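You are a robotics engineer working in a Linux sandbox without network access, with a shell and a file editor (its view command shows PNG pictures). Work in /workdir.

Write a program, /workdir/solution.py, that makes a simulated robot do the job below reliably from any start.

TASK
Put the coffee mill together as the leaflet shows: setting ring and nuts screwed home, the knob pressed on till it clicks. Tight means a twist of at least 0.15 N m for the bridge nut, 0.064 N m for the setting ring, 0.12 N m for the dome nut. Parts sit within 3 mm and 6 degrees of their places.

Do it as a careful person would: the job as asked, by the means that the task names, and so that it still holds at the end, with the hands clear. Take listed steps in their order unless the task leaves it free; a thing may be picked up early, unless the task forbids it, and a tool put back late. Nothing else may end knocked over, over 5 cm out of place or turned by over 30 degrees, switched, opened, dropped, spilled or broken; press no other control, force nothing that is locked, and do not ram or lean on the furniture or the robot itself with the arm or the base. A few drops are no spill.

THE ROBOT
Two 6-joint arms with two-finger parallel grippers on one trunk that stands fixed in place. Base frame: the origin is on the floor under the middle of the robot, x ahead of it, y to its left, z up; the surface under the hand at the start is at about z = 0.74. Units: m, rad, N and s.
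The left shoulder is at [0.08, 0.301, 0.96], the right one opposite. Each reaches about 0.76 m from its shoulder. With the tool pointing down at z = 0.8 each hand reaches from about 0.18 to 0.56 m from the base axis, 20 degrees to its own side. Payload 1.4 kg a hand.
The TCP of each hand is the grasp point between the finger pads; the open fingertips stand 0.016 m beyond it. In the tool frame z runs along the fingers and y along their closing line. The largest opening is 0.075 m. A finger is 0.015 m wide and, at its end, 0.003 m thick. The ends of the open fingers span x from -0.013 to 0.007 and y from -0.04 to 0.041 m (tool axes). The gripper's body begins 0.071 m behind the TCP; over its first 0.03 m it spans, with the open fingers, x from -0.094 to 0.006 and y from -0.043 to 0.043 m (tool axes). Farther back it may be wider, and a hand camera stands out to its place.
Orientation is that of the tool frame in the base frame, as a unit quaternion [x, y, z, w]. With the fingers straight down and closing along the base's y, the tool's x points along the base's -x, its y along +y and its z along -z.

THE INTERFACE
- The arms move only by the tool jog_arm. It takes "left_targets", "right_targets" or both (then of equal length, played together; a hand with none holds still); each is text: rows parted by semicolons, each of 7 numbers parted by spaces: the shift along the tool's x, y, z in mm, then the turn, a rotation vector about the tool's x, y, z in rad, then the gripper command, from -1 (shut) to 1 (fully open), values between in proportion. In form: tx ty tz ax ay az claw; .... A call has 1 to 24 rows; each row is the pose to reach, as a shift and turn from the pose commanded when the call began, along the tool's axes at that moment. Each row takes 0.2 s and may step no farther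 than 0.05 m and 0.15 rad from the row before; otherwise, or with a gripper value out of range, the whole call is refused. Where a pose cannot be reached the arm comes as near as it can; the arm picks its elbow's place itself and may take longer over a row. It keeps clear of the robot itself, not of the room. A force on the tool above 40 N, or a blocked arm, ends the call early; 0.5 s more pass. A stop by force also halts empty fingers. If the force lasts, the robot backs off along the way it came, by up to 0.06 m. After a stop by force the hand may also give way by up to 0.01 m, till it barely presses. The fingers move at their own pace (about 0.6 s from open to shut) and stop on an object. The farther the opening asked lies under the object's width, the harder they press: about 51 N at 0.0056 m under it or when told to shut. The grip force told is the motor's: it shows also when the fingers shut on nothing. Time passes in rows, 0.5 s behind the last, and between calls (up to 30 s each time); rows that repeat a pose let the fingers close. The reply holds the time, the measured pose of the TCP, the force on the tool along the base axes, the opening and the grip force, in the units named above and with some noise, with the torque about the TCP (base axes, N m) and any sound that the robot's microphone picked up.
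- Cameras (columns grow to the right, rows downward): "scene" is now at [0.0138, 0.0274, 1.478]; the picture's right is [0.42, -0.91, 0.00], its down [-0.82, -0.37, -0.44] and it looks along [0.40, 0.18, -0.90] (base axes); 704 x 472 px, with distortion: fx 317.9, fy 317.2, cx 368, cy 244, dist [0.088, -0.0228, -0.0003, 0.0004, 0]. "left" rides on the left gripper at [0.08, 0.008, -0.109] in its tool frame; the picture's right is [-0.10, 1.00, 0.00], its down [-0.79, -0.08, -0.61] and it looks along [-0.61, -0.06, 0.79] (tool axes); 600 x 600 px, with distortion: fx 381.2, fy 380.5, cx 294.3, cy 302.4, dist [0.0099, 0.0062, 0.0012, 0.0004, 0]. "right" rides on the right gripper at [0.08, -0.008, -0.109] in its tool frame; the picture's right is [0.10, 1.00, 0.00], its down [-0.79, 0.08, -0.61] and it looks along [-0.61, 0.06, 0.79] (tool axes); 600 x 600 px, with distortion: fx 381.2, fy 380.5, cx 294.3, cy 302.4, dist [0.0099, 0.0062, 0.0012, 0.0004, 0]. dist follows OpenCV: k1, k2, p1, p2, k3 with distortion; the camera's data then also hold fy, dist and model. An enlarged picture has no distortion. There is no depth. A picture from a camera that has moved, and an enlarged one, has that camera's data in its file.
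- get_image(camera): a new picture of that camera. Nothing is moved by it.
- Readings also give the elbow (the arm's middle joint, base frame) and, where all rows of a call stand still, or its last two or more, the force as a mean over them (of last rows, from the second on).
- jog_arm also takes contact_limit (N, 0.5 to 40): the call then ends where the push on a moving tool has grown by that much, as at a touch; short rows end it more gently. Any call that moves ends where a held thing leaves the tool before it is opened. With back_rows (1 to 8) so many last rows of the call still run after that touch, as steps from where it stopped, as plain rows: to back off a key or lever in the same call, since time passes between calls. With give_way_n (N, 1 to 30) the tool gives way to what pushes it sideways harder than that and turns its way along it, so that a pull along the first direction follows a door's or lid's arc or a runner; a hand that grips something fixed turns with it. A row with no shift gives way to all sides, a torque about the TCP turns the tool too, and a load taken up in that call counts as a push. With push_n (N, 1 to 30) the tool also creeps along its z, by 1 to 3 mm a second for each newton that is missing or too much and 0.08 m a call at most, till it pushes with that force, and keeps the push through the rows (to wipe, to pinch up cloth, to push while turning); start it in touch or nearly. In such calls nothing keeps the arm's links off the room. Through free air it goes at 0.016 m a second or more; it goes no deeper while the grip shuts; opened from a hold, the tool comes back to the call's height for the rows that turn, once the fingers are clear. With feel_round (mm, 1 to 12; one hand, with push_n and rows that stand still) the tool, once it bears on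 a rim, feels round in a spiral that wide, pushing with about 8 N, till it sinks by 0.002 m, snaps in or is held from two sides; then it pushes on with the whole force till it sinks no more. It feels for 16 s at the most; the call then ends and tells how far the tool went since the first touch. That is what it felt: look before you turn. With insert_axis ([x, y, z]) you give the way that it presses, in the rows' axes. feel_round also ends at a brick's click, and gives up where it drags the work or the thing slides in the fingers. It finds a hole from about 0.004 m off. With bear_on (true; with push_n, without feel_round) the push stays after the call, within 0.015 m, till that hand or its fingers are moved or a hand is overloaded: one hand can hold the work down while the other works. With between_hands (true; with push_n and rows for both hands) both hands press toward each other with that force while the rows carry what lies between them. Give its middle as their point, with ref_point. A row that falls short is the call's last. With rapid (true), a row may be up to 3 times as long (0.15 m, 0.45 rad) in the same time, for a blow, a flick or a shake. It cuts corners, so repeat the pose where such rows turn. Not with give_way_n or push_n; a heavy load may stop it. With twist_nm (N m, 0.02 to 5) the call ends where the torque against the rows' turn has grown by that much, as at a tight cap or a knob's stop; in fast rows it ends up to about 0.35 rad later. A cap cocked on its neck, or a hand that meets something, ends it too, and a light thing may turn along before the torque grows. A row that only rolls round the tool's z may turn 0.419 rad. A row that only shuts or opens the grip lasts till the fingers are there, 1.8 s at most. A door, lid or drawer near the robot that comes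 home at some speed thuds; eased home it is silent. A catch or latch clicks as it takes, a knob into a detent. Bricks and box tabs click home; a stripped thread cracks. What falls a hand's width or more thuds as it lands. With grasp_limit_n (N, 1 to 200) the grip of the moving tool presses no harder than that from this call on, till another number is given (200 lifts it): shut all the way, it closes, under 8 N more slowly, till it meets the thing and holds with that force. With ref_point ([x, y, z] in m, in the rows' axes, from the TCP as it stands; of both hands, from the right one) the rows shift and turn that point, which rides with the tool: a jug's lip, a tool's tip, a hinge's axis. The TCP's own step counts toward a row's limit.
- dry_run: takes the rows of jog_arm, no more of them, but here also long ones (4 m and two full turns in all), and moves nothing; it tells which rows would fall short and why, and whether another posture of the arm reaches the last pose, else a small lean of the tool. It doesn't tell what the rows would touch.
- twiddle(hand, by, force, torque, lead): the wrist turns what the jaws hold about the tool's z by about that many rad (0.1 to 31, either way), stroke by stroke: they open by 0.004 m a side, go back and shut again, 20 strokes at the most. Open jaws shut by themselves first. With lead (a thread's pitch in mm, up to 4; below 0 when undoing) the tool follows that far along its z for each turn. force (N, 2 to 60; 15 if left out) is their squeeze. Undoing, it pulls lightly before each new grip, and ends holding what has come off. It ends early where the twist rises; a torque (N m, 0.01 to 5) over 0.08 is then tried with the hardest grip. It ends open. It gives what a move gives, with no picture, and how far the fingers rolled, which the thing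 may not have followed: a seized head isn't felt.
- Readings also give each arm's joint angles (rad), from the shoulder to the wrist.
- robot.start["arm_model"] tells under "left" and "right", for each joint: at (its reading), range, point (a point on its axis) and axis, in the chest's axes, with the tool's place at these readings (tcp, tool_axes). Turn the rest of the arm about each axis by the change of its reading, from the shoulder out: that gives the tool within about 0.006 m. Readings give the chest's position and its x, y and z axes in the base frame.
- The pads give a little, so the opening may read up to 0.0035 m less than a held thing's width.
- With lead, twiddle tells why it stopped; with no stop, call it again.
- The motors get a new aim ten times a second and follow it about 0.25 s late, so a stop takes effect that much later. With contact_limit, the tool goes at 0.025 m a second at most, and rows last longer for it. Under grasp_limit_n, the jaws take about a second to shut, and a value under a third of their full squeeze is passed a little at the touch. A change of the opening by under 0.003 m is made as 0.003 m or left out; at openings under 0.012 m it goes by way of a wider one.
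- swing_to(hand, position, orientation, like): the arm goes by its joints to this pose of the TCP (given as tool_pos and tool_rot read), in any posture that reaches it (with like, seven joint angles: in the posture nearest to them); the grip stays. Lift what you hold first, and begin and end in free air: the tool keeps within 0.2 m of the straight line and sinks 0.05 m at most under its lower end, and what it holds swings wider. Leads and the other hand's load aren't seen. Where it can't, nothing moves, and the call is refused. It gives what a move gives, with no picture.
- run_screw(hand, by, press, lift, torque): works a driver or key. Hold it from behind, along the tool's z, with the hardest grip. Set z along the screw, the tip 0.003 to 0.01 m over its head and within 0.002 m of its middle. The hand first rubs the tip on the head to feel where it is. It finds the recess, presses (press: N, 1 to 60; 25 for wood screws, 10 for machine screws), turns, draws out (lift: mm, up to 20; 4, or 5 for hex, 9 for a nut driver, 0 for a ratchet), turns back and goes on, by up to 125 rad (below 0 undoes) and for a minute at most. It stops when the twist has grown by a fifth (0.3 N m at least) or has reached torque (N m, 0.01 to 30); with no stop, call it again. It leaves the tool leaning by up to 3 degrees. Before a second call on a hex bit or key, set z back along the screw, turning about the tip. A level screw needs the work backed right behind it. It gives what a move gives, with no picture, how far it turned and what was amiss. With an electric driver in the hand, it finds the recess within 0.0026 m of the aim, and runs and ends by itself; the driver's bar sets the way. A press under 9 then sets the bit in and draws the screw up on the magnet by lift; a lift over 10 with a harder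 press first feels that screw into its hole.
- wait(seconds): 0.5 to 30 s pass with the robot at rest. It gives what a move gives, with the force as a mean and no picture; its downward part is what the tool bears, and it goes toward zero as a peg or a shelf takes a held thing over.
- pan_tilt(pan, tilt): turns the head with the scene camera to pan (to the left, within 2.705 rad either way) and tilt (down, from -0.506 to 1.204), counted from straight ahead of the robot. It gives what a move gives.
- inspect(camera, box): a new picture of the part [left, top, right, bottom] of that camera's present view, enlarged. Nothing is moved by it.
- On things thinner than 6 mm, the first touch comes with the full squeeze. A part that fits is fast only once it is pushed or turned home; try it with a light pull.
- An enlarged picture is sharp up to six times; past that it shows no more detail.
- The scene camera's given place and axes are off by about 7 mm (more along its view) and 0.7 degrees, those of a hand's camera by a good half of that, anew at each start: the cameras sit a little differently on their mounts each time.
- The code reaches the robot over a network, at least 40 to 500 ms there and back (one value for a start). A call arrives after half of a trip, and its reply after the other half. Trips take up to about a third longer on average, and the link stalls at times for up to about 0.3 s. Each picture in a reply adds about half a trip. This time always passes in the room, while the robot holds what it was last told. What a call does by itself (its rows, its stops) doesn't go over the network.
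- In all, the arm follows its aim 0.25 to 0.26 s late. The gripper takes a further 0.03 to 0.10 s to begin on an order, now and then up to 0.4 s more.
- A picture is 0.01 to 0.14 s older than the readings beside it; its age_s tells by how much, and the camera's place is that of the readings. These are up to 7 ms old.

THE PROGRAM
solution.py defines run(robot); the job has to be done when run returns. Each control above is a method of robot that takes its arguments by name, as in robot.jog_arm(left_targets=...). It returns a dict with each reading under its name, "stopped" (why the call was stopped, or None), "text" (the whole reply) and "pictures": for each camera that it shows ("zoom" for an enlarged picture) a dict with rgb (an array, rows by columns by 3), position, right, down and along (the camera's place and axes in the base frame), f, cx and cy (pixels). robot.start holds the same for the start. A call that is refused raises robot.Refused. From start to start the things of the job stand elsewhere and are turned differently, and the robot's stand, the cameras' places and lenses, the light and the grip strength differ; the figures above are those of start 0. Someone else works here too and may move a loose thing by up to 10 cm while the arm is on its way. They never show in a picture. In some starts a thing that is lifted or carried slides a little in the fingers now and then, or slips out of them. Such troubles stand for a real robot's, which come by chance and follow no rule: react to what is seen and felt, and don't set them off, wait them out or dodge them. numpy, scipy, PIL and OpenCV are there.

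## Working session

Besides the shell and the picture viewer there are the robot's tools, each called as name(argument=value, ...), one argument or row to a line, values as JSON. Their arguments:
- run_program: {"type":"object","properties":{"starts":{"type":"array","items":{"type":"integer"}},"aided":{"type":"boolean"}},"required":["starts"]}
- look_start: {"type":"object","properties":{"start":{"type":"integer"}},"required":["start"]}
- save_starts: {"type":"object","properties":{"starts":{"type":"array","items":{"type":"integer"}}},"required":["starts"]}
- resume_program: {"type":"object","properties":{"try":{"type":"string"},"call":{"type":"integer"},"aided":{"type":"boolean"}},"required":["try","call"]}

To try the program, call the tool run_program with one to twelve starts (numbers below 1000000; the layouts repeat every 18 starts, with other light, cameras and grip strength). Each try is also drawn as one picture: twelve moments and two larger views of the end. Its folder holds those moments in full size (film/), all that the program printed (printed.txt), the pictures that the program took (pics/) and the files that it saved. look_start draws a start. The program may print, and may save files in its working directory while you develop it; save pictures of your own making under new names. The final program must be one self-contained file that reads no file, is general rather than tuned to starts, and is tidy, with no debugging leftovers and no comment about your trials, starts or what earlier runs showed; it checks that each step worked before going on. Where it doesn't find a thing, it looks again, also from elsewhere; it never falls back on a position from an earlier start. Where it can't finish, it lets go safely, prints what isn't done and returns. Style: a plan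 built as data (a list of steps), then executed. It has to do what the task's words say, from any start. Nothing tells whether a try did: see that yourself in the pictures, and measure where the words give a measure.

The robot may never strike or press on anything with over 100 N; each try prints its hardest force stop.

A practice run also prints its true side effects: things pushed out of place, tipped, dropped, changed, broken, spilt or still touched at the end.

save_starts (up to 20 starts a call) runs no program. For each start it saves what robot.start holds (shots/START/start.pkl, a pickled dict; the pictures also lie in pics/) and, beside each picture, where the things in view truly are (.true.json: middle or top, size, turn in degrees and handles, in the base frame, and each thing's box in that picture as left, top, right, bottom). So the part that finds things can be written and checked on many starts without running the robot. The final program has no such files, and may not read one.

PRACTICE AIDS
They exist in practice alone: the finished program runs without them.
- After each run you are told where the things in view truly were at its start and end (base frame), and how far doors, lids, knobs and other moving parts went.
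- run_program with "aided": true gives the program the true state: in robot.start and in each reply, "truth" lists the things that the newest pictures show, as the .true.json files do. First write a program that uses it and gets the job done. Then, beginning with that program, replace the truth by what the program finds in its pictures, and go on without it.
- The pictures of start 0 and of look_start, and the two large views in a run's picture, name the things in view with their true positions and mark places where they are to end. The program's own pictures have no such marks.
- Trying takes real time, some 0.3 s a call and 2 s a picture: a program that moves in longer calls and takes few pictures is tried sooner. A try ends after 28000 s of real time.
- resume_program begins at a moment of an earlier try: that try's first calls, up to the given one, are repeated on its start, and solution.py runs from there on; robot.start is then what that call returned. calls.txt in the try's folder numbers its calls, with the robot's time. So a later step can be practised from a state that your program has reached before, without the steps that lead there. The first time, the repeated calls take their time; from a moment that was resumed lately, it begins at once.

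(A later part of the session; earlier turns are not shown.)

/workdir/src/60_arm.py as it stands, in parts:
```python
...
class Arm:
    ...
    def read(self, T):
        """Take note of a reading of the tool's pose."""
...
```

```bash
cd /workdir && cat src/85_mill.py src/90_plan.py
```

```text
# ---------------------------------------------------------------- the steps of the job

@dataclasses.dataclass
class Step:
    """One thing to do with one part. Heights are in mm over the case's foot, x in mm along the bridge.

    The part goes down along its guide, past the mouths (where it first meets something narrow) to its seat, and is
    let go drop above that. A threaded part stops at first by thread short of its seat, and takes torque (N m).
    What is held by the other hand meanwhile keeps the spindle from turning along.
    The drawer's heights count from the case's middle out through the opening."""
    action: str
    name: str
    seat: float = 0.0
    mouths: tuple = ()
    guide: str = 'case'
    x: float = 0.0
    drop: float = 0.0
    thread: float = 0.0
    pitch: float = 0.0
    torque: float = 0.0
    held: str = ''


SILL, HUB, SQUARE = 10 * MM, 9.5 * MM, 6.0 * MM


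class Mill:
    """Puts parts onto the mill."""

    def __init__(self, hands):
        self.hands, self.rig, self.eyes, self.world = hands, hands.rig, hands.eyes, hands.world
        self.case = self.world['case']

    def place(self, step, height):
        """The pose on a step's axis at this height."""
        case = self.case.T
        if step.name == 'drawer':
            return case @ shift(0, -height * MM, SILL)
        if step.guide == 'case':
            return case @ shift(step.x * MM, 0, height * MM)
        guide = self.world[step.guide].T
        guide = guide @ shift(step.x * MM)
        return guide @ shift(z=(case[2, 3] + height * MM - guide[2, 3]) / guide[2, 2])

    def offset(self, step):
        """How far a part is from its seat: sideways and upward (mm), and its tilt (degrees)."""
        T = inv(self.place(step, step.seat)) @ self.world[step.name].T
        return norm(T[:2, 3]) / MM, T[2, 3] / MM, np.degrees(angle(T[:3, 2], UP))

    def on_axis(self, step, play):
        """A part is on its step's axis, wherever it was thought to be. Along it, it may have moved by about play (m)."""
        body = self.world[step.name]
        body.unsettle((0.5 * MM, 0.5 * MM, play), (0.02, 0.02, 0), np.zeros(3))
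        frame = body.frame().seen_from(self.world[step.guide].frame() @ shift(step.x * MM))
        self.world.belief.observe(frame.J[[0, 1, 3, 4]], np.r_[-frame.T[:2, 3], rotvec(swing(frame.T[:3, 2], UP))[:2]],
                                  [0.35 * MM] * 2 + [min(0.015, 0.5 * MM / body.shape.high[2])] * 2)
        if step.guide == 'spindle':
            self.on_axis(Step('', 'spindle'), 0.1 * MM)

    def find(self, step):
        """Look over the table."""
        finder = self.hands.finder
        for arm in self.world.arms.values():
            self.eyes.find_fingers(arm)
        finder.survey()
        if not all(self.world[name].known for name in BOARDS):
            raise Trouble('the boards are not seen')
        finder.seek(self.world[step.name])

    def stand(self, step):
        """See which way the case faces, and stand it where both hands can work on it."""
        if self.case.parent:
            self.hands.set_aside(self.case)
        self.hands.finder.face_case()
        for bother in (1.2, 3, 6):
            poses, costs = sites(self.world)
            if costs[0] < costs.min() + bother:
                return
            station = Station(poses[1:], cost=3 * costs[1:])
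            self.hands.put_down(self.hands.fetch(self.world[step.name], station), station)

    def bring(self, step, spins, way=None):
        """Fetch a part and hold it before its place, turned in one of these ways against the case.

        Returns the arm, and the part's goal as a function of height."""
        body, hands, end = self.world[step.name], self.hands, step.seat + step.thread + step.drop
        place = pose(self.case.T[:3, :3], self.place(step, end)[:3, 3])
        way = UP * (step.mouths[0] + 14 - end) * MM if way is None else way
        station = Station([place @ turn(z=spin) for spin in spins], way, fine=True)
        arm = hands.fetch(body, station)
        chosen = hands.hold_at(arm, station)[1]
        spin = inv(self.case.T) @ chosen
        if not any(self.case in (seen, seen.parent) for seen in hands.carry(arm, shift(*way) @ chosen)):
            self.rig.park(arm)
            raise Lost(self.case, 'is not where it was')

        def goal(height):
            place = self.place(step, height)
            return stood(body.T, place, True) if body.shape.turned else pose((self.case.T @ spin)[:3, :3], place[:3, 3])
        return arm, goal

    def line_up(self, arm, goal, across):
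        """Bring the held part to a goal that is worked out anew from each look. What counts is the miss across its way."""
        body = arm.load
        self.rig.glide(arm, goal() @ inv(body.local), pace=0.3)
        for _ in range(4):
            self.hands.watch(arm)
            if norm(across @ gap(body.T, goal())[:3]) < 0.6 * MM:
                break
            self.rig.settle(arm, goal(), body.local)

    def jostle(self, step):
        """What guides a part may have given way to it."""
        if step.guide == 'spindle':
            self.world['spindle'].unsettle((0.3 * MM, 0.3 * MM, 0.1 * MM), 0.005)
        if step.guide == 'crank':
            self.world['crank'].unsettle(0, (0, 0, 0.04), np.zeros(3))

    def enter(self, arm, goal, step, mouth, depth):
        """Pass a mouth. Where the part meets the rim instead, it is drawn back and tried a little to one side,
        mostly along the camera's line of sight."""
        body, out = arm.load, unit(gap(goal(0), goal(1))[:3])
        beside = unit(np.cross(out, arm.T[:3, :3] @ SIGHT))
        across = np.array([np.cross(beside, out), beside])
        for sideways in ((0, 0), (0, 0), (1, 0), (-1, 0), (0, 0.9), (0, -0.9), (2, 0), (-2, 0)):
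            aside = shift(*sideways @ across * MM)
            self.line_up(arm, lambda: aside @ goal(mouth + 2.5), across)
            for twist in (0.0, 0.2, -0.2) if step.action == 'key' and mouth == step.mouths[-1] else (0.0,):
                self.rig.glide(arm, aside @ goal(mouth - depth) @ turn(z=twist) @ inv(body.local), pace=0.1)
                if out @ gap(body.T, goal(mouth))[:3] > 0.35 * depth * MM:
                    return True
            body.unsettle(0.4 * MM, 0.03, arm.grip.place[:3, 3])
            self.jostle(step)
            self.eyes.glance(body)
        return False

    def feed(self, arm, goal, step):
        """Take a part past its mouths and a little beyond where it is let go.

        A round one that sticks after the first of them is left to find its seat by itself."""
        body, lowest = arm.load, step.seat + step.thread + step.drop - 2
        for mouth in step.mouths:
            if self.enter(arm, goal, step, mouth, min(6, mouth - lowest + 1)):
                continue
            if body.shape.turned and mouth != step.mouths[0]:
                return self.rig.relax(arm)
            self.rig.glide(arm, goal(step.mouths[0] + 14) @ inv(body.local), pace=0.2)
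            arm.grip.misses += 1
            raise Trouble(f'the {body.name} does not go on')
        self.rig.glide(arm, goal(lowest) @ inv(body.local), pace=0.15)

    def slide(self, step):
        """Slide the drawer in by its front, as far as the fingers can follow."""
        drawer, clear = self.world[step.name], shift(z=2.5 * MM)
        arm, goal = self.bring(step, [0.0], self.case.T[:3, :3] @ (0, -0.088, 0.025))
        self.feed(arm, lambda height: clear @ goal(height), step)
        self.hands.watch(arm)
        self.hands.let_go(arm, self.case)
        drawer.level_at(SILL, 0.4 * MM)

    def shut(self, step):
        """Push the drawer home by its knob with the shut fingers."""
        rig, drawer, arm = self.rig, self.world[step.name], self.world.arms['left']
        grips = grips_for(drawer, 'before the drawer')
        station = Station([self.place(step, step.seat - 10)], -0.045 * self.case.T[:3, 1])
        if (at := Holds(self.world, arm, station, grips, self.world.obstacles(arm, drawer, arms=False)).best()) is None:
            raise Trouble('the knob of the drawer is out of reach')

        def touching(out, back=0.0):
            """The tool's pose at which it touches the drawer that stands out by so much."""
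            return self.place(step, step.seat + out - 10) @ grips[at[1]].tool @ shift(z=-back)

        rig.park(self.world.other(arm))
        for farther in (4, 8, 14, None):
            rig.travel(arm, arm.nearest(touching(self.offset(step)[0] + 10, 0.045)), 0.0)
            drawer.unsettle((0.7 * MM, 2.5 * MM, 0), (0, 0, 0.02))
            if drawer not in self.eyes.look(arm):
                raise Lost(drawer, 'is not seen in the case')
            if self.offset(step)[0] < 1.6:
                return
            if farther:
                rig.glide(arm, touching(self.offset(step)[0] + 10), pace=0.4)
                rig.glide(arm, touching(-farther), pace=0.15)
                rig.glide(arm, touching(10), touching(10, 0.03), pace=0.4)
                drawer.put(shift(0, -step.seat * MM, SILL), spread(0.7 * MM, 2 * MM, 0.4 * MM, [0.005] * 3), self.case)
                self.case.unsettle((2 * MM, 2 * MM, 0), (0, 0, 0.02))
        raise Trouble('the drawer does not shut')

    def lower(self, step, spins=None):
        """Lower a part onto its seat, or onto the start of its thread."""
        body = self.world[step.name]
        if self.sits(step):
            return
        arm, goal = self.bring(step, spins or (ALL_ROUND if body.shape.turned else (0, np.pi)))
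        with contextlib.suppress(Lost):
            self.feed(arm, goal, step)
            self.hands.watch(arm)
        self.release(arm, step)

    def release(self, arm, step):
        """Let go of a part, unless it has just slipped out, and see whether it has come to its seat."""
        body, rest = self.world[step.name], step.seat + step.thread
        fall = np.clip(self.offset(step)[1] - step.thread, 0, 6 if arm.load else None) * MM
        parent = self.world['crank' if step.guide == 'crank' else 'case']
        self.jostle(step)
        arm.load = body
        self.hands.let_go(arm, parent, fall)
        self.examine(arm, step)
        if not step.thread and parent is self.case:
            body.level_at(rest * MM, 0.3 * MM)

    def examine(self, arm, step):
        """Make sure that a part sits where it should, looking from other sides while that is in doubt."""
        body = self.world[step.name]
        self.on_axis(step, 1.5 * MM)
        seen = body in self.eyes.look(arm, body)
        for play in (1, 3, 6):
            if seen and self.sits(step):
                break
            arm.shunned.append(arm.T)
            if view := self.hands.finder.view_of(arm, apply(body.T, body.shape.centre), 0.19):
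                self.eyes.take_in(view, [body])
                self.on_axis(step, play * MM)
                body.unsettle(0.3 * play * MM, 0.015 * play)
                seen |= body in self.eyes.look(arm, body)
        if not seen:
            raise Lost(body, 'is not seen on its seat')
        if not self.sits(step):
            raise Trouble(f'the {body.name} does not sit right')

    def sight_crank(self, arm):
        """See where the crank points, as it turns at the lightest touch. Tells whether that could be seen."""
        crank, eyes = self.world['crank'], self.eyes
        view = eyes.picture(arm.hand)
        eyes.take_in(view, [crank, self.world['knob']])
        crank.unsettle(0, (0, 0, 0.08), np.zeros(3))
        for askew in 0.25 * np.array(sorted(range(-5, 6), key=abs)):
            crank.respin(askew)
            seen = eyes.measure(view, crank, eyes.blinds(view), 0.5).good
            if seen and self.world.belief.doubt(crank.frame())[5, 5] < 0.03 ** 2:
                return True
            crank.respin(-askew)
        return False

    def sits(self, step):
        """Whether a part is known to be on its seat or on its thread."""
        body = self.world[step.name]
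        if not (body.known and isinstance(body.parent, Body)):
            return False
        aside, above, tilt = self.offset(step)
        play = np.clip((step.mouths[-1] - step.seat - step.thread) / 2, 2, 5) if step.thread else 2
        return aside < 2.6 and above < step.thread + play and tilt < 5 + step.thread

    def screw(self, step):
        """Set a part on its thread and screw it home."""
        body, arm = self.world[step.name], self.world.arms['left']
        self.lower(step)
        with Screwing(self, step) as screwing:
            screwing.run()
        self.case.unsettle((1.5 * MM, 1.5 * MM, 0), (0, 0, 0.02))
        if step.held == 'crank':
            self.world['crank'].unsettle(0, 0.05, np.zeros(3))
            self.world['crank'].level_at(step.seat * MM - HUB, 0.5 * MM)
            self.sight_crank(arm)
        self.on_axis(step, 1.5 * MM)
        self.eyes.look(arm)
        self.eyes.look(arm, body)
        for each in self.world.arms.values() if step.held else ():
            self.rig.park(each)
        if self.offset(step)[1] > 3:
            raise Trouble(f'the {body.name} is tight before it is home')
        body.level_at(step.seat * MM, 0.3 * MM)

    def toward_helper(self):
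        """A turn for the crank at which the right hand can hold it. Near a diagonal, a push on it cannot tip the case."""
        wanted = -1.25 - yaw_of(self.case.T)
        off = wrap(wanted - np.pi / 4, np.pi / 2)
        return wanted - off + np.clip(off, -0.26, 0.26)

    def key(self, step):
        """Turn the spindle's square to suit the crank, and lower the crank onto it."""
        spin, spindle, crank = self.toward_helper(), self.world['spindle'], self.world[step.name]
        if self.sits(step):
            return
        if crank.known and crank.parent:
            self.hands.set_aside(crank)
        with Turning(self, Step('', 'setting ring', guide='spindle'), spindle, SQUARE, lambda: step.seat + 3) as turning:
            turning.square(yaw_of(self.case.T) + spin)
        self.lower(step, [spin])

    def press(self, step):
        """Press a part on, harder and harder, until it clicks."""
        rig, body = self.rig, self.world[step.name]
        arm, goal = self.bring(step, ALL_ROUND)
        if not self.sight_crank(arm):
            raise Trouble('the pin of the crank is not seen')
        rig.heard = ''
        rig.grip(arm, 0.0, 200)
        with contextlib.suppress(Lost):
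            self.feed(arm, goal, step)
            for force in (8, 13, 18, 23, 28, 33):
                if not rig.clicked():
                    rig.press(arm, -force * UP)
            rig.relax(arm)
            self.hands.watch(arm)
        with contextlib.suppress(Trouble if rig.clicked() else ()):
            self.release(arm, step)
        if not rig.clicked():
            raise Trouble(f'the {body.name} has not clicked')

    def point(self, step):
        """Turn the crank by the dome nut until it lies along the bridge, as the leaflet shows it."""
        crank, nut = self.world['crank'], self.world['dome nut']
        for _ in range(4):
            if abs(wrap(yaw_of(crank.local))) < 0.022:
                return
            with Turning(self, step, nut, 2 * nut.shape.high[0], lambda: step.seat) as turning:
                turning.swivel(yaw_of(self.case.T))
            self.sight_crank(turning.arm)
        raise Trouble('the crank does not stay along the bridge')
# ---------------------------------------------------------------- the plan

PLAN = [
    Step('find', 'case'),
    Step('stand', 'case'),
    Step('slide', 'drawer', -39, (63.3, 54.6), drop=26),
    Step('shut', 'drawer', -39),
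    Step('lower', 'ring burr', 62, (72,)),
    Step('lower', 'spindle', 53, (58,)),
    Step('lower', 'funnel', 72, (157, 80), 'ring burr'),
    Step('lower', 'bridge', 108, (157, 128.4)),
    Step('lower', 'bush', 110, (156.5, 147, 136, 116), 'spindle'),
    Step('screw', 'bridge nut 1', 116.4, (128.4,), x=51, thread=6.5, pitch=1.0, torque=0.25),
    Step('screw', 'bridge nut 2', 116.4, (128.4,), x=-51, thread=6.5, pitch=1.0, torque=0.25),
    Step('lower', 'thrust washer', 125, (156.5, 147, 136), 'spindle', drop=1),
    Step('screw', 'setting ring', 127, (156.5, 147), 'spindle', thread=5.5, pitch=1.25, torque=0.115, held='setting ring'),
    Step('lower', 'lock washer', 136, (156.5, 147), 'spindle', drop=1),
    Step('key', 'crank', 138, (156.5, 147), 'spindle'),
    Step('screw', 'dome nut', 148, (156.5,), 'spindle', thread=5.5, pitch=1.0, torque=0.22, held='crank'),
    Step('press', 'knob', 147, (164.6,), 'crank', x=82),
    Step('point', 'dome nut', 152, guide='spindle'),
    Step('shut', 'drawer', -39),
]
ATTEMPTS = 5


def carry_out(mill, step):
    """Do a step, and whenever it goes wrong begin it anew from how things then lie, in another posture."""
    arms = mill.world.arms.values()
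    for arm in arms:
        arm.shunned.clear()
    for attempt in range(ATTEMPTS):
        try:
            if step.action != 'find':
                mill.hands.finder.seek(mill.case)
            return getattr(mill, step.action)(step)
        except Trouble as trouble:
            if attempt == ATTEMPTS - 1:
                raise
            if isinstance(trouble, Lost):
                trouble.body.known = False
            for arm in arms:
                arm.shunned.append(arm.T)


def withdraw(hands):
    """Put down whatever is still held, and take both hands clear."""
    for arm in sorted(hands.world.arms.values(), key=lambda arm: not arm.load):
        with contextlib.suppress(Trouble):
            if arm.load:
                hands.set_aside(arm.load)
        with contextlib.suppress(Trouble):
            hands.rig.park(arm)


def run(robot):
    rig = Rig(robot, World(robot.start))
    mill = Mill(Hands(rig, Eyes(rig)))
    left = list(PLAN)
    try:
        while left:
            carry_out(mill, left[0])
            left.pop(0)
        print('The mill is put together.')
    except Trouble as trouble:
        print(f'Stopped, as {trouble}. Not done:', ', '.join(dict.fromkeys(step.name for step in left)))
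    withdraw(mill.hands)
```

```bash
cd /workdir && cat src/75_holds.py src/87_screw.py
```

```text
# ---------------------------------------------------------------- ways to hold a thing

DOWN = pose(np.diag([-1.0, 1.0, -1.0]))


class Grip:
    """A way to pinch a body. The fingers close along the y axis of place and reach depth (mm) beyond it."""

    def __init__(self, body, place, width, depth, pitch, cost):
        self.place, self.width, self.misses = place, width * MM, 0
        self.tool = place @ turn(y=pitch) @ DOWN @ shift(z=depth * MM - TIP)
        self.opening = min(self.width + 0.014, WIDEST)
        points = apply(inv(self.tool), body.cloud)
        self.back = min(TIP - points[:, 2].min() + 0.022, 0.065)
        self.room = min(finger_distance(points, self.opening).min(), *(box_distance(points, *box).min() / 3 for box in HOUSINGS))
        self.cost = cost + 2 * short_of(self.room, 0.005)


def short_of(value, enough):
    return np.maximum(1 - value / enough, 0) ** 2


def grips_for(body, kind=None):
    """Grips at each of a body's places, from above and pitched by up to the most. The first depth is the best."""
    grips = [Grip(body, pose(rot(way), np.array(at) * MM), width, depth, pitch, cost + 0.25 * rank)
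             for places, width, depths, most, cost in PINCHES[kind or body.kind] for at, way in places
             for rank, depth in enumerate(depths) for pitch in np.radians(np.arange(-180, 180, 10)) if abs(pitch) <= most]
    return [grip for grip in grips if grip.room > 0.001]


def on_axis(*heights):
    return [((0, 0, height), (0, 0, 0)) for height in heights]


def both_ways(*places):
    return [(at, rotvec(rot(way) @ rot((0, 0, half)))) for at, way in places for half in (0, np.pi)]


# Where each thing is pinched: places (point and turn), width and depths in mm, the most pitch, and a cost.
PINCHES = {
    'case': [(both_ways(*(((x, 0, 96), (0, 0, np.pi / 2)) for x in (-51, 51))), 11.6, (14,), 0.55, 0)],
    'drawer': [(both_ways(*(((x, -98.1, 37), (0, 0, 0)) for x in (-23, 23))), 7.2, (10,), 0.9, 0),
               (both_ways(*(((x, -52, 31), (0, 0, np.pi / 2)) for x in (-41.4, 41.4))), 4.8, (10,), 0.9, 0.5),
               (both_ways(((0, -2.4, 31), (0, 0, 0))), 4.8, (10,), 0.9, 0.5)],
    'before the drawer': [(both_ways(((0, -136.4, 24), (0, 0, 0))), 0.0, (6,), 0.9, 0)],
    'ring burr': [(on_axis(14.5), 43.8, (3.5,), 4, 0), (on_axis(12), 43.8, (5,), 4, 0.6)],
    'spindle': [(on_axis(76), 7.8, (14,), 4, 0), (on_axis(54), 7.8, (5, 3.5), 4, 0.3)],
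    'funnel': [(both_ways(((0, 37.2, 30), (-0.535, 0, 0))), 3.0, (9,), 0.9, 0)],
    'bridge': [(both_ways(((0, 0, 4), (0, 0, 0))), 31.7, (6, 3), 0.9, 0)],
    'bush': [(on_axis(11), 21.8, (3.5, 1.5, -0.5), 4, 0)],
    'bridge nut': [(on_axis(6.5), 19.2, (4.8, 3, 1, -1), 4, 0)],
    'thrust washer': [(on_axis(1), 28.0, (3.5, 0.8), 0.9, 0)],
    'setting ring': [(on_axis(5), 35.0, (3.5, 2, 0), 4, 0)],
    'lock washer': [(on_axis(1), 23.8, (3.0, 0.8), 0.9, 0)],
    'crank': [(both_ways(((0, 0, 6.5), (0, 0, 0))), 23.6, (3, 1), 0.9, 0)],
    'dome nut': [(on_axis(7.5), 17.2, (5, 3, 1, -1), 4, 0)],
    'knob': [(on_axis(22), 27.2, (7, 4), 4, 0)],
}


def levelled(T):
    """The pose turned about its own z until its y is level."""
    return T @ turn(z=np.arctan2(T[2, 1], T[2, 0])) if abs(T[2, 2]) < 0.9995 else T


def beyond(value, limit, scale):
    return (np.maximum(value - limit, 0) / scale) ** 2


class Station:
    """Where a body is taken up or let go: any of the poses will do, each at its cost. It comes or leaves along way (m).

    Fine work wants an upright tool, a view from above, and a bent elbow, since a stretched arm moves jerkily.
    Where only so many of the first poses are stable, a body that is let go in another drops into one of those."""

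    def __init__(self, poses, way=UP * 0.03, cost=0.0, fine=False, stable=None):
        self.poses, self.way, self.cost, self.fine, self.stable = np.array(poses), way, cost, fine, stable


class Holds:
    """What it costs an arm to hold a body at a station, by pose and grip. Obstacles are heeded only when needed."""

    def __init__(self, world, arm, station, grips, obstacles):
        self.world, self.arm, self.station, self.grips, self.obstacles = world, arm, station, grips, obstacles
        self.tools = station.poses[:, None] @ np.array([grip.tool for grip in grips])
        joints = np.array([inverse(arm.hand, shift(*way) @ self.tools) for way in (0 * UP, station.way)])
        room, elbow = leeway(joints).min(0), joints[..., 2].min(0)
        lean = np.arccos(np.clip(-self.tools[..., 2, 2], -1, 1))
        lowest = (self.tools[..., 2, :3] @ np.vstack(hand_corners(0.0)).T).min(-1) + self.tools[..., 2, 3]
        costs = np.add.outer(station.cost, [grip.cost for grip in grips]) + 0.8 * lean ** 2 + 2 * short_of(room, 0.25)
        costs += (8 if station.fine else 2) * short_of(elbow - LIMITS[2, 0], 1.0)
        if station.fine:
            sight = np.arccos(np.clip(-self.tools[..., 2, :3] @ SIGHT, -1, 1))
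            costs += np.where(lean < 1, beyond(lean, 0.45, 0.1) + beyond(sight, 0.85, 0.1), np.inf)
        for T in arm.shunned:
            apart = inv(T) @ self.tools - pose()
            costs += 4 * short_of(np.linalg.norm(apart * (1, 1, 1, 4), axis=(-2, -1)), 1.5)
        self.costs = np.where((room > 0.01) & (lowest > TABLE), costs, np.inf)
        self.checked = np.zeros(self.costs.shape, bool)

    def check(self, at):
        """Add to one hold what its lack of room costs. The others grow a little less promising."""
        world, arm, T, grip = self.world, self.arm, self.tools[at], self.grips[at[1]]
        self.checked[at] = True
        self.costs[~self.checked] += 0.01
        least = np.array([min(world.headroom(T, opening)[0] for opening in (grip.opening, grip.width)), 1, 1, 1, 1])
        stops = T, T @ shift(z=-0.3 * grip.back), T @ shift(z=-grip.back), shift(*self.station.way) @ T
        for stop, opening in [(stop, grip.opening) for stop in stops] + [(T, grip.width + 0.003)]:
            q, gaps = arm.solve(stop), world.clearance(arm.hand, stop, opening, self.obstacles, floor=False)
            least[1:] = np.minimum(least[1:], (*gaps, leeway(q), off_plate(forward(arm.hand, q), opening)))
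            if (least < (-0.0015, 0.0003, 0.006, 0.015, 0.013)).any():
                self.costs[at] = np.inf
                return
        self.costs[at] += short_of(least, np.array([0.0015, 0.006, 0.03, 0.15, 0.03])) @ (1, 1.5, 3, 2, 6)
        self.costs[at] += 8 * (least[0] < 0.0002)

    def best(self):
        """The index of the cheapest hold, or None."""
        while np.isfinite(self.costs.min()):
            at = np.unravel_index(self.costs.argmin(), self.costs.shape)
            if self.checked[at]:
                return at
            self.check(at)
        return None
# ---------------------------------------------------------------- turning things on their axis

class Turning:
    """The left hand stands upright over a step's axis, its fingertips at a height, and turns what it pinches there."""

    def __init__(self, mill, step, body, width, tips):
        self.mill, self.rig, self.eyes, self.world, self.step = mill, mill.rig, mill.eyes, mill.world, step
        self.arm, self.helper = self.world.arms['left'], self.world.arms['right']
        self.body, self.width, self.opening, self.tips = body, width, width + 0.010, tips
        self.engaged = []
        T = self.tool(0)
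        self.rolls = np.arange(-24, 25) * 0.1 - inverse(self.arm.hand, T)[5]
        self.tools = np.array([T @ turn(z=roll) for roll in self.rolls])
        self.reached = np.array([leeway(self.arm.solve(tool)) > 0.08 for tool in self.tools])
        things = self.world.obstacles(self.arm, mill.case, arms=False)
        self.reached = self.clear_of(things[things[:, 2] > T[2, 3] - TIP + 0.003])
        self.first, self.last = self.widest(self.reached)

    def tool(self, roll):
        """The tool's pose at this roll, which counts clockwise."""
        place = self.mill.place(self.step, self.tips()) @ shift(z=TIP)
        return pose(swing(UP, place[:3, 2]) @ DOWN[:3, :3], place[:3, 3]) @ turn(z=roll)

    def clear_of(self, obstacles):
        """Which rolls are reached with the hand clear of these obstacles."""
        def clear(tool):
            fingers, rest = self.world.clearance(self.arm.hand, tool, self.opening, obstacles, floor=False)
            return fingers > 0.0025 and rest > 0.012
        return np.array([reached and clear(tool) for tool, reached in zip(self.tools, self.reached)])

    def widest(self, free):
        """The ends of the longest stroke within the free rolls."""
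        runs = [list(run) for good, run in itertools.groupby(range(len(free)), free.__getitem__) if good]
        best = max(runs, key=len, default=[0])
        return self.rolls[best[0]], self.rolls[best[-1]]

    def rolled(self):
        middle = (self.first + self.last) / 2
        return middle + yaw_of(inv(self.tool(middle)) @ self.arm.T)

    def roll(self, to, pitch=0.0, pace=1.7):
        """Turn about the axis. Where the robot will not go, the strokes are cut short from then on."""
        now = self.rolled()
        rolls = np.linspace(now, to, int(abs(to - now)) + 2)[1:]
        whole = self.rig.glide(self.arm, *(self.tool(roll) @ shift(z=pitch * abs(roll - now) / (2 * np.pi)) for roll in rolls),
                               pace=pace, rapid=pace > 1)
        if self.rig.fell_short():
            within = min if to > now else max
            self.first, self.last = [within(end, self.rolled() - 0.15 * np.sign(to - now)) for end in (self.first, self.last)]
        return whole

    def come_down(self, roll):
        if abs(self.last - self.first) < 0.5:
            raise Trouble(f'the {self.body.name} is out of reach')
        self.rig.travel(self.arm, self.arm.nearest(shift(z=0.035) @ self.tool(roll)), self.opening)
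        if self.world[self.step.name] not in self.eyes.look(self.arm):
            raise Lost(self.world[self.step.name], 'is not on the mill')
        self.engaged.append((self.arm, self.opening))
        self.rig.glide(self.arm, self.tool(roll), pace=0.3)

    def look(self):
        body = self.world[self.step.name]
        self.mill.on_axis(self.step, 0.8 * MM)
        self.mill.case.unsettle((0.5 * MM, 0.5 * MM, 0), (0, 0, 0.008))
        self.eyes.take_in(self.eyes.picture(self.arm.hand, apply(body.T, body.shape.corners), 300))

    def regrip(self, roll, squeeze):
        rig, arm = self.rig, self.arm
        if not arm.asked:
            rig.grip(arm, self.opening, relaxed=True)
            self.roll(roll)
        self.look()
        roll = np.clip(roll, *sorted((self.first, self.last)))
        rig.settle(arm, self.tool(roll), tolerances=(1.5 * MM, 1.5 * MM, 1.3 * MM, 0.03, 0.03, 0.06))
        rig.grip(arm, 0.0, squeeze)
        if abs(arm.opening - self.width) > 0.0045:
            raise Lost(self.body, 'is not between the fingers')

    def end_at(self, roll):
        self.roll(roll, pace=0.6)
        self.rig.settle(self.arm, self.tool(roll), tolerances=(2.5 * MM, 2.5 * MM, 2.5 * MM, 0.05, 0.05, 0.012))

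    def __enter__(self):
        return self

    def __exit__(self, *_):
        for arm, opening in reversed(self.engaged):
            self.rig.grip(arm, opening, relaxed=True)
            self.rig.glide(arm, shift(z=0.042) @ arm.T, pace=0.4)

    def square(self, yaw):
        """Turn the spindle until its square is in line with yaw. Fingers that shut on its corners try again askew."""
        middle = (self.first + self.last) / 2
        roll = middle + wrap(yaw_of(self.tool(middle)) - yaw, np.pi / 2)
        self.rig.park(self.helper)
        self.come_down(roll)
        for askew in (0.0, 0.7, 0.35):
            self.regrip(roll + askew * np.sign(middle - roll), 200)
            if self.arm.opening < self.width - 0.0006:
                return self.end_at(roll)
        raise Trouble('the flats of the spindle are not found')

    def swivel(self, yaw):
        """Turn the spindle until the crank points along yaw."""
        crank, middle, most = self.world['crank'], (self.first + self.last) / 2, self.last - self.first - 0.4

        def miss():
            return np.clip(wrap(yaw_of(crank.T) - yaw), -most, most)

        self.rig.park(self.helper)
        self.come_down(middle - miss() / 2)
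        self.regrip(middle - miss() / 2, 25)
        for _ in range(3):
            self.mill.sight_crank(self.arm)
            if abs(miss()) < 0.012:
                break
            before = self.rolled()
            self.end_at(np.clip(before + miss(), self.first, self.last))
            crank.respin(before - self.rolled())


# Where the other hand holds a part against the turning, how wide it is there and how far the fingers reach past it
# (mm), and their pitches (degrees).
STEADY = {'setting ring': ((0, 0, 1.5), 35.0, 4.5, (-89, -86, -83, -80)),
          'crank': ((82, 0, 21), 11.0, 10, (-89, -83, -77, -68, -55, 50, 58, 66))}


class Screwing(Turning):
    """Runs a threaded part down in strokes, with a grip that slips at the seat, and then tightens it.

    The setting ring is held still instead, and the spindle is turned backward into it."""

    def __init__(self, mill, step):
        body = mill.world[step.name]
        self.backward = step.held == step.name
        self.sense = -1 if self.backward else 1

        def tips():
            above = np.clip(mill.offset(step)[1], 0, step.thread + 1)
            return step.seat + (max(above + 11.5, 14) if self.backward else max(above + 1, 3.4))

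        super().__init__(mill, step, body, SQUARE if self.backward else 2 * body.shape.high[0], tips)
        self.squeeze = 200 if self.backward else 0.3 / self.width

    def widest(self, free):
        return super().widest(free)[::self.sense]

    def side_hold(self):
        """The other hand's grip, and its pose against the point it holds, that leave the longest stroke free."""
        helper, body = self.helper, self.world[self.step.held]
        point, width, depth, pitches = STEADY[body.kind]
        place = pose(None, apply(body.T, np.array(point) * MM) - UP * (self.step.thread - 1) * MM * self.backward)
        grips = [Grip(body, pose(), width, depth, pitch, 0) for pitch in np.radians(pitches)]
        for grip in grips:
            grip.cost, grip.back = 0.0, 0.003
        holds = Holds(self.world, helper, Station(spun(place, 36), UP * 0.04), grips, self.world.obstacles(helper, arms=False))
        if body.kind == 'crank':
            holds.costs[np.abs(holds.tools[..., :3, 1] @ body.T[:3, 1]) < 0.62] = np.inf
        strokes, fingers = {}, fingers_shape(width * MM).cloud()
        while (at := holds.best()) not in strokes:
            if at is None:
                raise Trouble(f'the {body.name} cannot be held from the side')
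            hand = np.vstack([apply(holds.tools[at], fingers), helper.skin(helper.solve(holds.tools[at]), width * MM)])
            strokes[at] = self.widest(self.clear_of(hand))
            holds.costs[at] += 6 / (np.ptp(strokes[at]) + 0.3) - 1.3 if np.ptp(strokes[at]) > 0.55 else np.inf
        self.first, self.last = strokes[at]
        return grips[at[1]], inv(place) @ holds.tools[at]

    def steady(self):
        """Hold a part from the side with the other hand."""
        helper, body = self.helper, self.world[self.step.held]
        point = STEADY[body.kind][0]
        grip, spin = self.side_hold()

        def tool(above):
            return pose(None, apply(body.T, np.array(point) * MM) + UP * above) @ spin

        self.rig.park(self.arm)
        self.rig.travel(helper, helper.solve(tool(0.04)), grip.opening)
        self.engaged.append((helper, grip.opening))
        if body.kind == 'crank':
            body.unsettle(0, 0.04, np.zeros(3))
            self.mill.sight_crank(helper)
        for above in (0.036, 0.018, 0.0):
            self.rig.glide(helper, tool(above), pace=0.4)
            self.eyes.look(helper)
            self.rig.settle(helper, tool(above), tolerances=(2 * MM, 2 * MM, 1.5 * MM, 0.04, 0.04, 0.04))
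        self.rig.grip(helper, 0.0, 14)
        if helper.opening < grip.width - 0.008:
            raise Lost(body, 'is not between the fingers')
        if body.kind == 'crank':
            self.rig.grip(helper, helper.opening + 0.007, relaxed=True)
            body.unsettle(0, (0, 0, 0.03), np.zeros(3))

    def twist(self):
        """The torque that the tool puts on the part (N m), less the wrist's own friction."""
        return self.sense * self.rig.reply[self.arm.hand + '_ft_torque'][2] - STICKING[5] * STIFFNESS[5]

    def tighten(self):
        """Turn on in small steps with the hardest grip, bearing down. Tells whether the torque was reached."""
        rig, arm, twists = self.rig, self.arm, [0.0]
        self.regrip(self.first, 200)
        T, down = forward(arm.hand, arm.q), jacobian(arm.hand, arm.q)[2] * (0 if self.step.held else -4) / STIFFNESS
        for roll in np.arange(0.02, min(abs(self.last - self.first), 0.9), 0.035 if self.step.torque > 0.2 else 0.025):
            rig.command(arm, [inverse(arm.hand, T @ turn(z=self.sense * roll)) + down] * 2)
            twists.append(self.twist())
            if np.mean(twists[-2:]) > self.step.torque:
                return True
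            if roll > 0.25 and max(twists) < 0.06:
                break
        return False

    def run(self):
        rig, arm, helper, step = self.rig, self.arm, self.helper, self.step
        if step.held:
            self.steady()
        else:
            rig.park(helper)
        self.come_down(self.first)
        holding, turns, needed = forward(helper.hand, helper.q), 0.0, step.thread / step.pitch
        while turns < 2 * needed + 2 and (stroke := abs(self.last - self.first) / (2 * np.pi)) > 0.07:
            if self.backward:
                sunk = shift(z=-min(turns * step.pitch, step.thread - 1) * MM) @ holding
                rig.press(helper, -1.5 * UP, inverse(helper.hand, sunk), rows=1)
            self.regrip(self.first, self.squeeze)
            whole = self.roll(self.last, 0.0 if self.backward else step.pitch * MM) or rig.fell_short()
            turns, above = turns + stroke, self.mill.offset(step)[1]
            if whole and self.twist() + self.sense * arm.lead[5] * STIFFNESS[5] < 0.21:
                self.body.sink(np.clip(above, 0, step.pitch * stroke) * MM)
                if above > 0.6 and turns < needed + 1:
                    continue
            if self.tighten():
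                return
            if self.backward:
                rig.grip(helper, 0.0, min(rig.reply[helper.hand + '_grasp_force'] + 6, 26))
        raise Trouble(f'the {step.name} does not get tight')
```

```bash
cd /workdir && cat dev/main.py; cat dev/build.py; python3 -c "import pyflakes" ; python3 -c "import pylint"; ls cks data | head -60 | tr '\n' ' '; wc -l dev/hooks.py; df -h /workdir | tail -1; free -m | head -2
```

```text
CFG={}; exec(open('/workdir/dev/cfg.py').read(),CFG)
@guarded
def run(robot):
    k=0
    if robot.start['t']>1: w,rig,eyes,k=restore(robot,CFG['ck'])
    else: w=Dev.world=World(robot.start); rig=Rig(robot,w); eyes=Eyes(rig)
    mill=Mill(Hands(rig,eyes))
    try:
        for k in range(k,min(len(PLAN),CFG.get('stop',99))):
            log('STEP',k,PLAN[k].action,PLAN[k].name); carry_out(mill,PLAN[k]); checkpoint(w,eyes,k+1)
        say('ALL DONE; troubles',getattr(Dev,'troubles',0))
    except Trouble as e: say('FAILED',k,PLAN[k].name,e)
    if 'stop' not in CFG: withdraw(mill.hands)
import sys, glob
# python3 dev/build.py [dev files...]  -> solution.py
parts=[open(f).read().strip('\n') for f in sorted(glob.glob('/workdir/src/*.py'))]+[open(f).read() for f in sys.argv[1:]]
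open('/workdir/solution.py','w').write('\n\n\n'.join(parts)+'\n')
cks: L0.pkl L1.pkl L10.pkl L11.pkl L12.pkl L13.pkl L14.pkl L15.pkl L16.pkl L17.pkl L2.pkl L3.pkl L4.pkl L5.pkl L6.pkl L7.pkl L8.pkl L9.pkl  data: 108.pkl 109.pkl 110.pkl 111.pkl 112.pkl 113.pkl 114.pkl 115.pkl 192 dev/hooks.py
/dev/vda        252G  2.7G   79G   4% /
               total        used        free      shared  buff/cache   available
Mem:            3984         363        3474          13         380        3621Traceback (most recent call last):
  File "<string>", line 1, in <module>
    import pyflakes
ModuleNotFoundError: No module named 'pyflakes'
Traceback (most recent call last):
  File "<string>", line 1, in <module>
    import pylint
ModuleNotFoundError: No module named 'pylint'
```

```bash
cd /workdir && cat > dev/lint.py <<'EOF'
# undefined globals, unused definitions/attributes/locals, long lines
import glob,dis,builtins,ast,re,types
src='\n\n\n'.join(open(f).read().strip('\n') for f in sorted(glob.glob('/workdir/src/*.py')))+'\n'
code=compile(src,'sol','exec'); G={'__name__':'__main__'}; exec(code,G)
def walk(c):
    for i in dis.get_instructions(c):
        if i.opname=='LOAD_GLOBAL' and i.argval not in G and not hasattr(builtins,i.argval): print('UNDEFINED',i.argval,'in',c.co_name)
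    if c.co_name not in('<module>',) and c.co_flags&2:
        used={x for i in dis.get_instructions(c) if i.opname.startswith('LOAD_') or 'LOAD_FAST' in i.opname for x in (i.argval if isinstance(i.argval,tuple) else [i.argval]) if isinstance(x,str)}
        for v in c.co_varnames:
            if v not in used and v not in c.co_cellvars and v not in('_','self','.0'): print('unused local',v,'in',c.co_name)
            if v in G and isinstance(G[v],(types.FunctionType,type)): print('shadow',v,'in',c.co_name)
    for k in c.co_consts:
        if isinstance(k,types.CodeType): walk(k)
walk(code)
tree=ast.parse(src)
for n in ast.walk(tree):
    names=[]
    if isinstance(n,(ast.FunctionDef,ast.ClassDef)): names=[n.name]
    if isinstance(n,ast.Attribute) and isinstance(n.ctx,ast.Store): names=[n.attr]
    if isinstance(n,ast.Name) and isinstance(n.ctx,ast.Store) and n.id.isupper(): names=[n.id]
    for nm in names:
        if len(re.findall(r'\b'+nm+r'\b',src))<2 and not nm.startswith('__'): print('UNUSED',nm)
stores={n.attr for n in ast.walk(tree) if isinstance(n,ast.Attribute) and isinstance(n.ctx,ast.Store)}
loads={n.attr for n in ast.walk(tree) if isinstance(n,ast.Attribute) and isinstance(n.ctx,ast.Load)}
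print('attrs never read',stores-loads)
print('long lines',[(i+1,len(l)) for i,l in enumerate(src.split('\n')) if len(l)>132],'lines',src.count('\n'))
EOF
python3 dev/lint.py; sed -n 1,192p dev/hooks.py | cut -c1-170 | head -120
```

```text
shadow turned in stood
shadow outline in level
shadow outline in slab
shadow turned in __init__
shadow first in put
shadow about in unsettle
shadow first in command
shadow peaks in likely_pixels
UNDEFINED body in hold_at
shadow run in widest
attrs never read {'rim'}
long lines [] lines 2846
# ======================= DEV ONLY
import pickle, time, os, json
np.set_printoptions(precision=2, suppress=True, linewidth=220)
TRUE_NAMES={'mill case':'case','grounds drawer':'drawer','burr spindle':'spindle','mill funnel':'funnel','bearing bridge':'bridge','spindle bush':'bush','mill crank':'cra
class Dev:
    n=0; t=0; truth={}; out=None; calls=[]; world=None; cpu0=time.process_time(); draw=True
def log(*a):
    if Dev.out is None: Dev.out=open('log.txt','w')
    print(f'{Dev.n:4d} {Dev.t:6.1f}',*a,file=Dev.out,flush=True)
def say(*a): log(*a); print(Dev.n,*a)
def mm(g): return np.r_[g[:3]*1e3,np.degrees(g[3:])]
def note_truth(r):
    seen={}
    for t in r.get('truth') or []: seen.setdefault(TRUE_NAMES.get(t['name'],t['name']),[]).append(dict(t,n=Dev.n))
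    Dev.truth.update(seen)
class Spy:
    def __init__(s,robot): s.r=robot; s.start=robot.start; s.Refused=robot.Refused; note_truth(robot.start)
    def __getattr__(s,name):
        def f(**k):
            Dev.n+=1
            if Dev.t>CFG.get('tmax',2400): raise RuntimeError('time cap')
            try: r=getattr(s.r,name)(**k)
            except s.Refused as e: log('REFUSED',name,e); Dev.calls.append(dict(n=Dev.n,name=name,args=k,refused=str(e))); raise
            Dev.t=r.get('t',Dev.t); note_truth(r)
            w=Dev.world
            Dev.calls.append(dict(n=Dev.n,name=name,args=k,reply={a:b for a,b in r.items() if a not in('pictures','text')},before={h:(a.q.copy(),a.aim.copy()) for h,a in 
            odd={a:b for a,b in r.items() if b is not None and a not in('text','pictures','truth','t','chest position','chest axes','head pan, tilt','stops so far') and n
            if odd and name not in('inspect','get_image'): log('  ',name,odd)
            return r
        return f
def true_gap(body):
    ts=Dev.truth.get(body.kind)
    if not ts: return ''
    T=body.T; c=apply(T,body.shape.centre); t=min(ts,key=lambda t:norm(t['centre']-c))
    if t['n']!=Dev.n: return ''
    d=(c-t['centre'])*1e3
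    return f"err {d[0]:.1f} {d[1]:.1f} {d[2]:.1f} tilt {np.degrees(angle(T[:3,2],UP)):.1f}/{t['tilt']}"+('' if body.shape.turned else f" yaw {np.degrees(wrap(yaw_of(T)-np
def overlay(view,traces,name):
    im=(255*(view.rgb/255)**.65).astype(np.uint8)
    for fit,ok in traces:
        if fit is None: continue
        tr=fit.trace
        if not len(tr.points): continue
        px=view.pixels(apply(fit.T,tr.points)); hits=getattr(fit,'hits',np.zeros(len(px)))
        if len(hits)!=len(px): hits=np.zeros(len(px))
        for x,h in zip(px,hits): cv2.circle(im,tuple(np.rint(x*16).astype(int)),12,((0,255,0) if h>.4 else (0,160,255)) if ok else (255,0,255),-1,cv2.LINE_AA,4)
    os.makedirs('ov',exist_ok=True); cv2.imwrite(f'ov/{name}.jpg',im[...,::-1],[cv2.IMWRITE_JPEG_QUALITY,88])
_match=match
def match(view,shape,T,doubt,others,*a,**k):
    fit=_match(view,shape,T,doubt,others,*a,**k); Dev.fit=fit; Dev.args=(T,doubt); return fit
_measure=Eyes.measure
def measure(self,view,body,blinds,*a,**k):
    Dev.fit=None; r=_measure(self,view,body,blinds,*a,**k); f=Dev.fit
    if f is not None:
        view.__dict__.setdefault('traces',[]).append((f,r.good))
        view.__dict__.setdefault('cases',[]).append(dict(name=body.name,kind=body.kind,T=Dev.args[0],doubt=Dev.args[1],fit=f.T,q=f.quality,ok=r.good))
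        log(f"      {'+' if r.good else '-'} {body.name:14s} n{len(f.trace.points):3d} q{f.quality:.2f} s{getattr(f,'surprise',0):4.1f} mv",mm(gap(Dev.args[0],f.T)).round
    return r
Eyes.measure=measure
def snapshot(view):
    w=Dev.world; os.makedirs('snap',exist_ok=True)
    pickle.dump(dict(n=Dev.n,camera=view.camera,T=view.T,cases=view.__dict__.get('cases',[]),bodies={b.name:b.T for b in w.known()},arms={h:(a.T,a.opening,a.q) for h,a in
_take=Eyes.take_in
def take_in(self,view,*a,**k):
    log('   look',view.camera,f'f{view.f:.0f}'); r=_take(self,view,*a,**k)
    if Dev.draw: overlay(view,view.__dict__.get('traces',[]),f'{Dev.n:04d}')
    snapshot(view); return r
Eyes.take_in=take_in
_ff=Eyes.find_fingers
def find_fingers(self,arm):
    _ff(self,arm); f=Dev.fit; log('fingers',arm.hand,f'q{f.quality:.2f}',mm(gap(arm.mount,self.belief.values[arm.hand+' camera']))); overlay(f.trace.view,[(f,True)],f'{De
Eyes.find_fingers=find_fingers
_settle=Rig.settle
def settle(self,arm,goal,point=pose(),*a,**k):
    n=Dev.n; g=mm(gap(arm.T@point,goal)); r=_settle(self,arm,goal,point,*a,**k); log('   settle',r,Dev.n-n,g.round(1),'->',mm(gap(arm.T@point,goal)).round(1)); return r
Rig.settle=settle
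def put_from_truth(world,things):
    nuts=0
    for t in things:
        name=TRUE_NAMES.get(t['name'],t['name'])
        if name=='bridge nut': nuts+=1; name+=f' {nuts}'
        if name not in world.bodies: continue
        b=world[name]; R=rot([0,0,np.radians(t['yaw'])]); c=np.array(t['centre'])
        T=pose(R,[c[0],c[1],t['foot_top_z'][0]]) if name in BOARDS else pose(R,c-R@b.shape.centre)
        if t['tilt'] not in (0,180): continue
        b.put(T,spread(.002,.002,.0003,.001,.001,.02))
def finish():
    pickle.dump(Dev.calls,open('calls.pkl','wb')); say('cpu',round(time.process_time()-Dev.cpu0),'t',Dev.t)
def guarded(f):
    def run(robot):
        import traceback
        try: f(Spy(robot))
        except Exception: log(traceback.format_exc()); print(traceback.format_exc()[-200:])
        finish()
    return run
def checkpoint(w,eyes,extra=None):
    os.makedirs('ck',exist_ok=True); nm=lambda p: None if p is None else getattr(p,'hand',None) or p.name
    pickle.dump(dict(n=Dev.n,values=w.belief.values,slots=w.belief.slots,P=w.belief.P,bodies={b.name:(b.known,nm(b.parent)) for b in w.bodies.values()},
        arms={h:dict({k:getattr(a,k) for k in('q','aim','lead','opening','asked','mount')},load=nm(a.load),grip=a.grip and a.grip.__dict__) for h,a in w.arms.items()},
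        whole={c:{k:x for k,x in v.__dict__.items() if k not in('rgb','tone','traces','cases')} for c,v in eyes.whole.items()},extra=extra),open(f'ck/{Dev.n}.pkl','wb'));
def restore(robot,path):
    d=pickle.load(open(path,'rb')); real=robot.start; robot.start=pickle.load(open('/workdir/shots/0/start.pkl','rb')); Dev.n=d['n']
    w=Dev.world=World(robot.start); rig=Rig(robot,w); eyes=Eyes(rig); robot.start=rig.reply=real
    w.belief.values,w.belief.slots,w.belief.P=d['values'],d['slots'],d['P']; get=lambda n: None if n is None else w.arms.get(n) or w[n]
    for n,(k,p) in d['bodies'].items(): w[n].known,w[n].parent=k,get(p)
    for h,a in d['arms'].items():
        w.arms[h].__dict__.update(a); w.arms[h].load=get(a['load'])
        if a['grip']: g=w.arms[h].grip=Grip.__new__(Grip); g.__dict__.update(a['grip'])
    for c,v in d['whole'].items(): eyes.whole[c].__dict__.update(v)
    return w,rig,eyes,d['extra']
_route=route
def route(world,body,goal,*a,**k):
    t=time.process_time(); r=_route(world,body,goal,*a,**k); arm,grip,tool,stop=r
    log('ROUTE',body.name,arm.hand,f'lean {np.degrees(angle(tool[:3,2],-UP)):.0f}','direct' if stop is goal else stop.poses[0][:3,3].round(2),inverse(arm.hand,tool),f'{ti
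_take_body=Hands.take
def take(self,arm,body,grip,*a,**k):
    _take_body(self,arm,body,grip,*a,**k); log('took',body.name,arm.opening,self.rig.reply[arm.hand+'_grasp_force'],mm(gap(inv(grip.tool),body.local)).round(1))
Hands.take=take
def tr(kind): return [(t['centre'],t['yaw'],t['tilt']) for t in Dev.truth.get(kind,[]) if t['n']>Dev.n-4]
def wrap_log(cls,name,f):
```

```bash
cd /workdir && grep -n "def turned\|def outline\|def about\b\|def about(\|def peaks\|\.rim\b\|rim" src/2* src/3* src/4* src/5* | head -20; cat dev/ed.py
```

```text
src/20_mesh.py:47:    Marks are closed lines drawn on upward faces, such as the rims of holes. A turned shape is alike all round z."""
src/30_view.py:100:def outline(view, shape, T, others=(), count=200):
src/30_view.py:106:    rim = facing[:, 0] != facing[:, 1]
src/30_view.py:107:    edges = np.flatnonzero(rim | shape.crease & facing[:, 0])
src/30_view.py:125:    return points[keep], edges[keep], rim[edges[keep]]
src/30_view.py:134:def peaks(contrast, count=4):
src/35_kinematics.py:13:def about(axis, angles):
src/40_shapes.py:47:def turned(paint, profile):
src/55_match.py:8:        self.points, self.edges, self.rim = outline(view, shape, T, others, count)
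def sub(f,*pairs):
    f='/workdir/'+('' if '/' in f else 'src/')+f; s=open(f).read()
    for a,b in zip(pairs[::2],pairs[1::2]):
        assert s.count(a)==1,(f,a,s.count(a)); s=s.replace(a,b)
    open(f,'w').write(s)
def cut(f,a,b,new=''):
    f='/workdir/'+('' if '/' in f else 'src/')+f; s=open(f).read(); i=s.index(a); j=s.index(b,i) if b else len(s)
    open(f,'w').write(s[:i]+new+s[j:])
```

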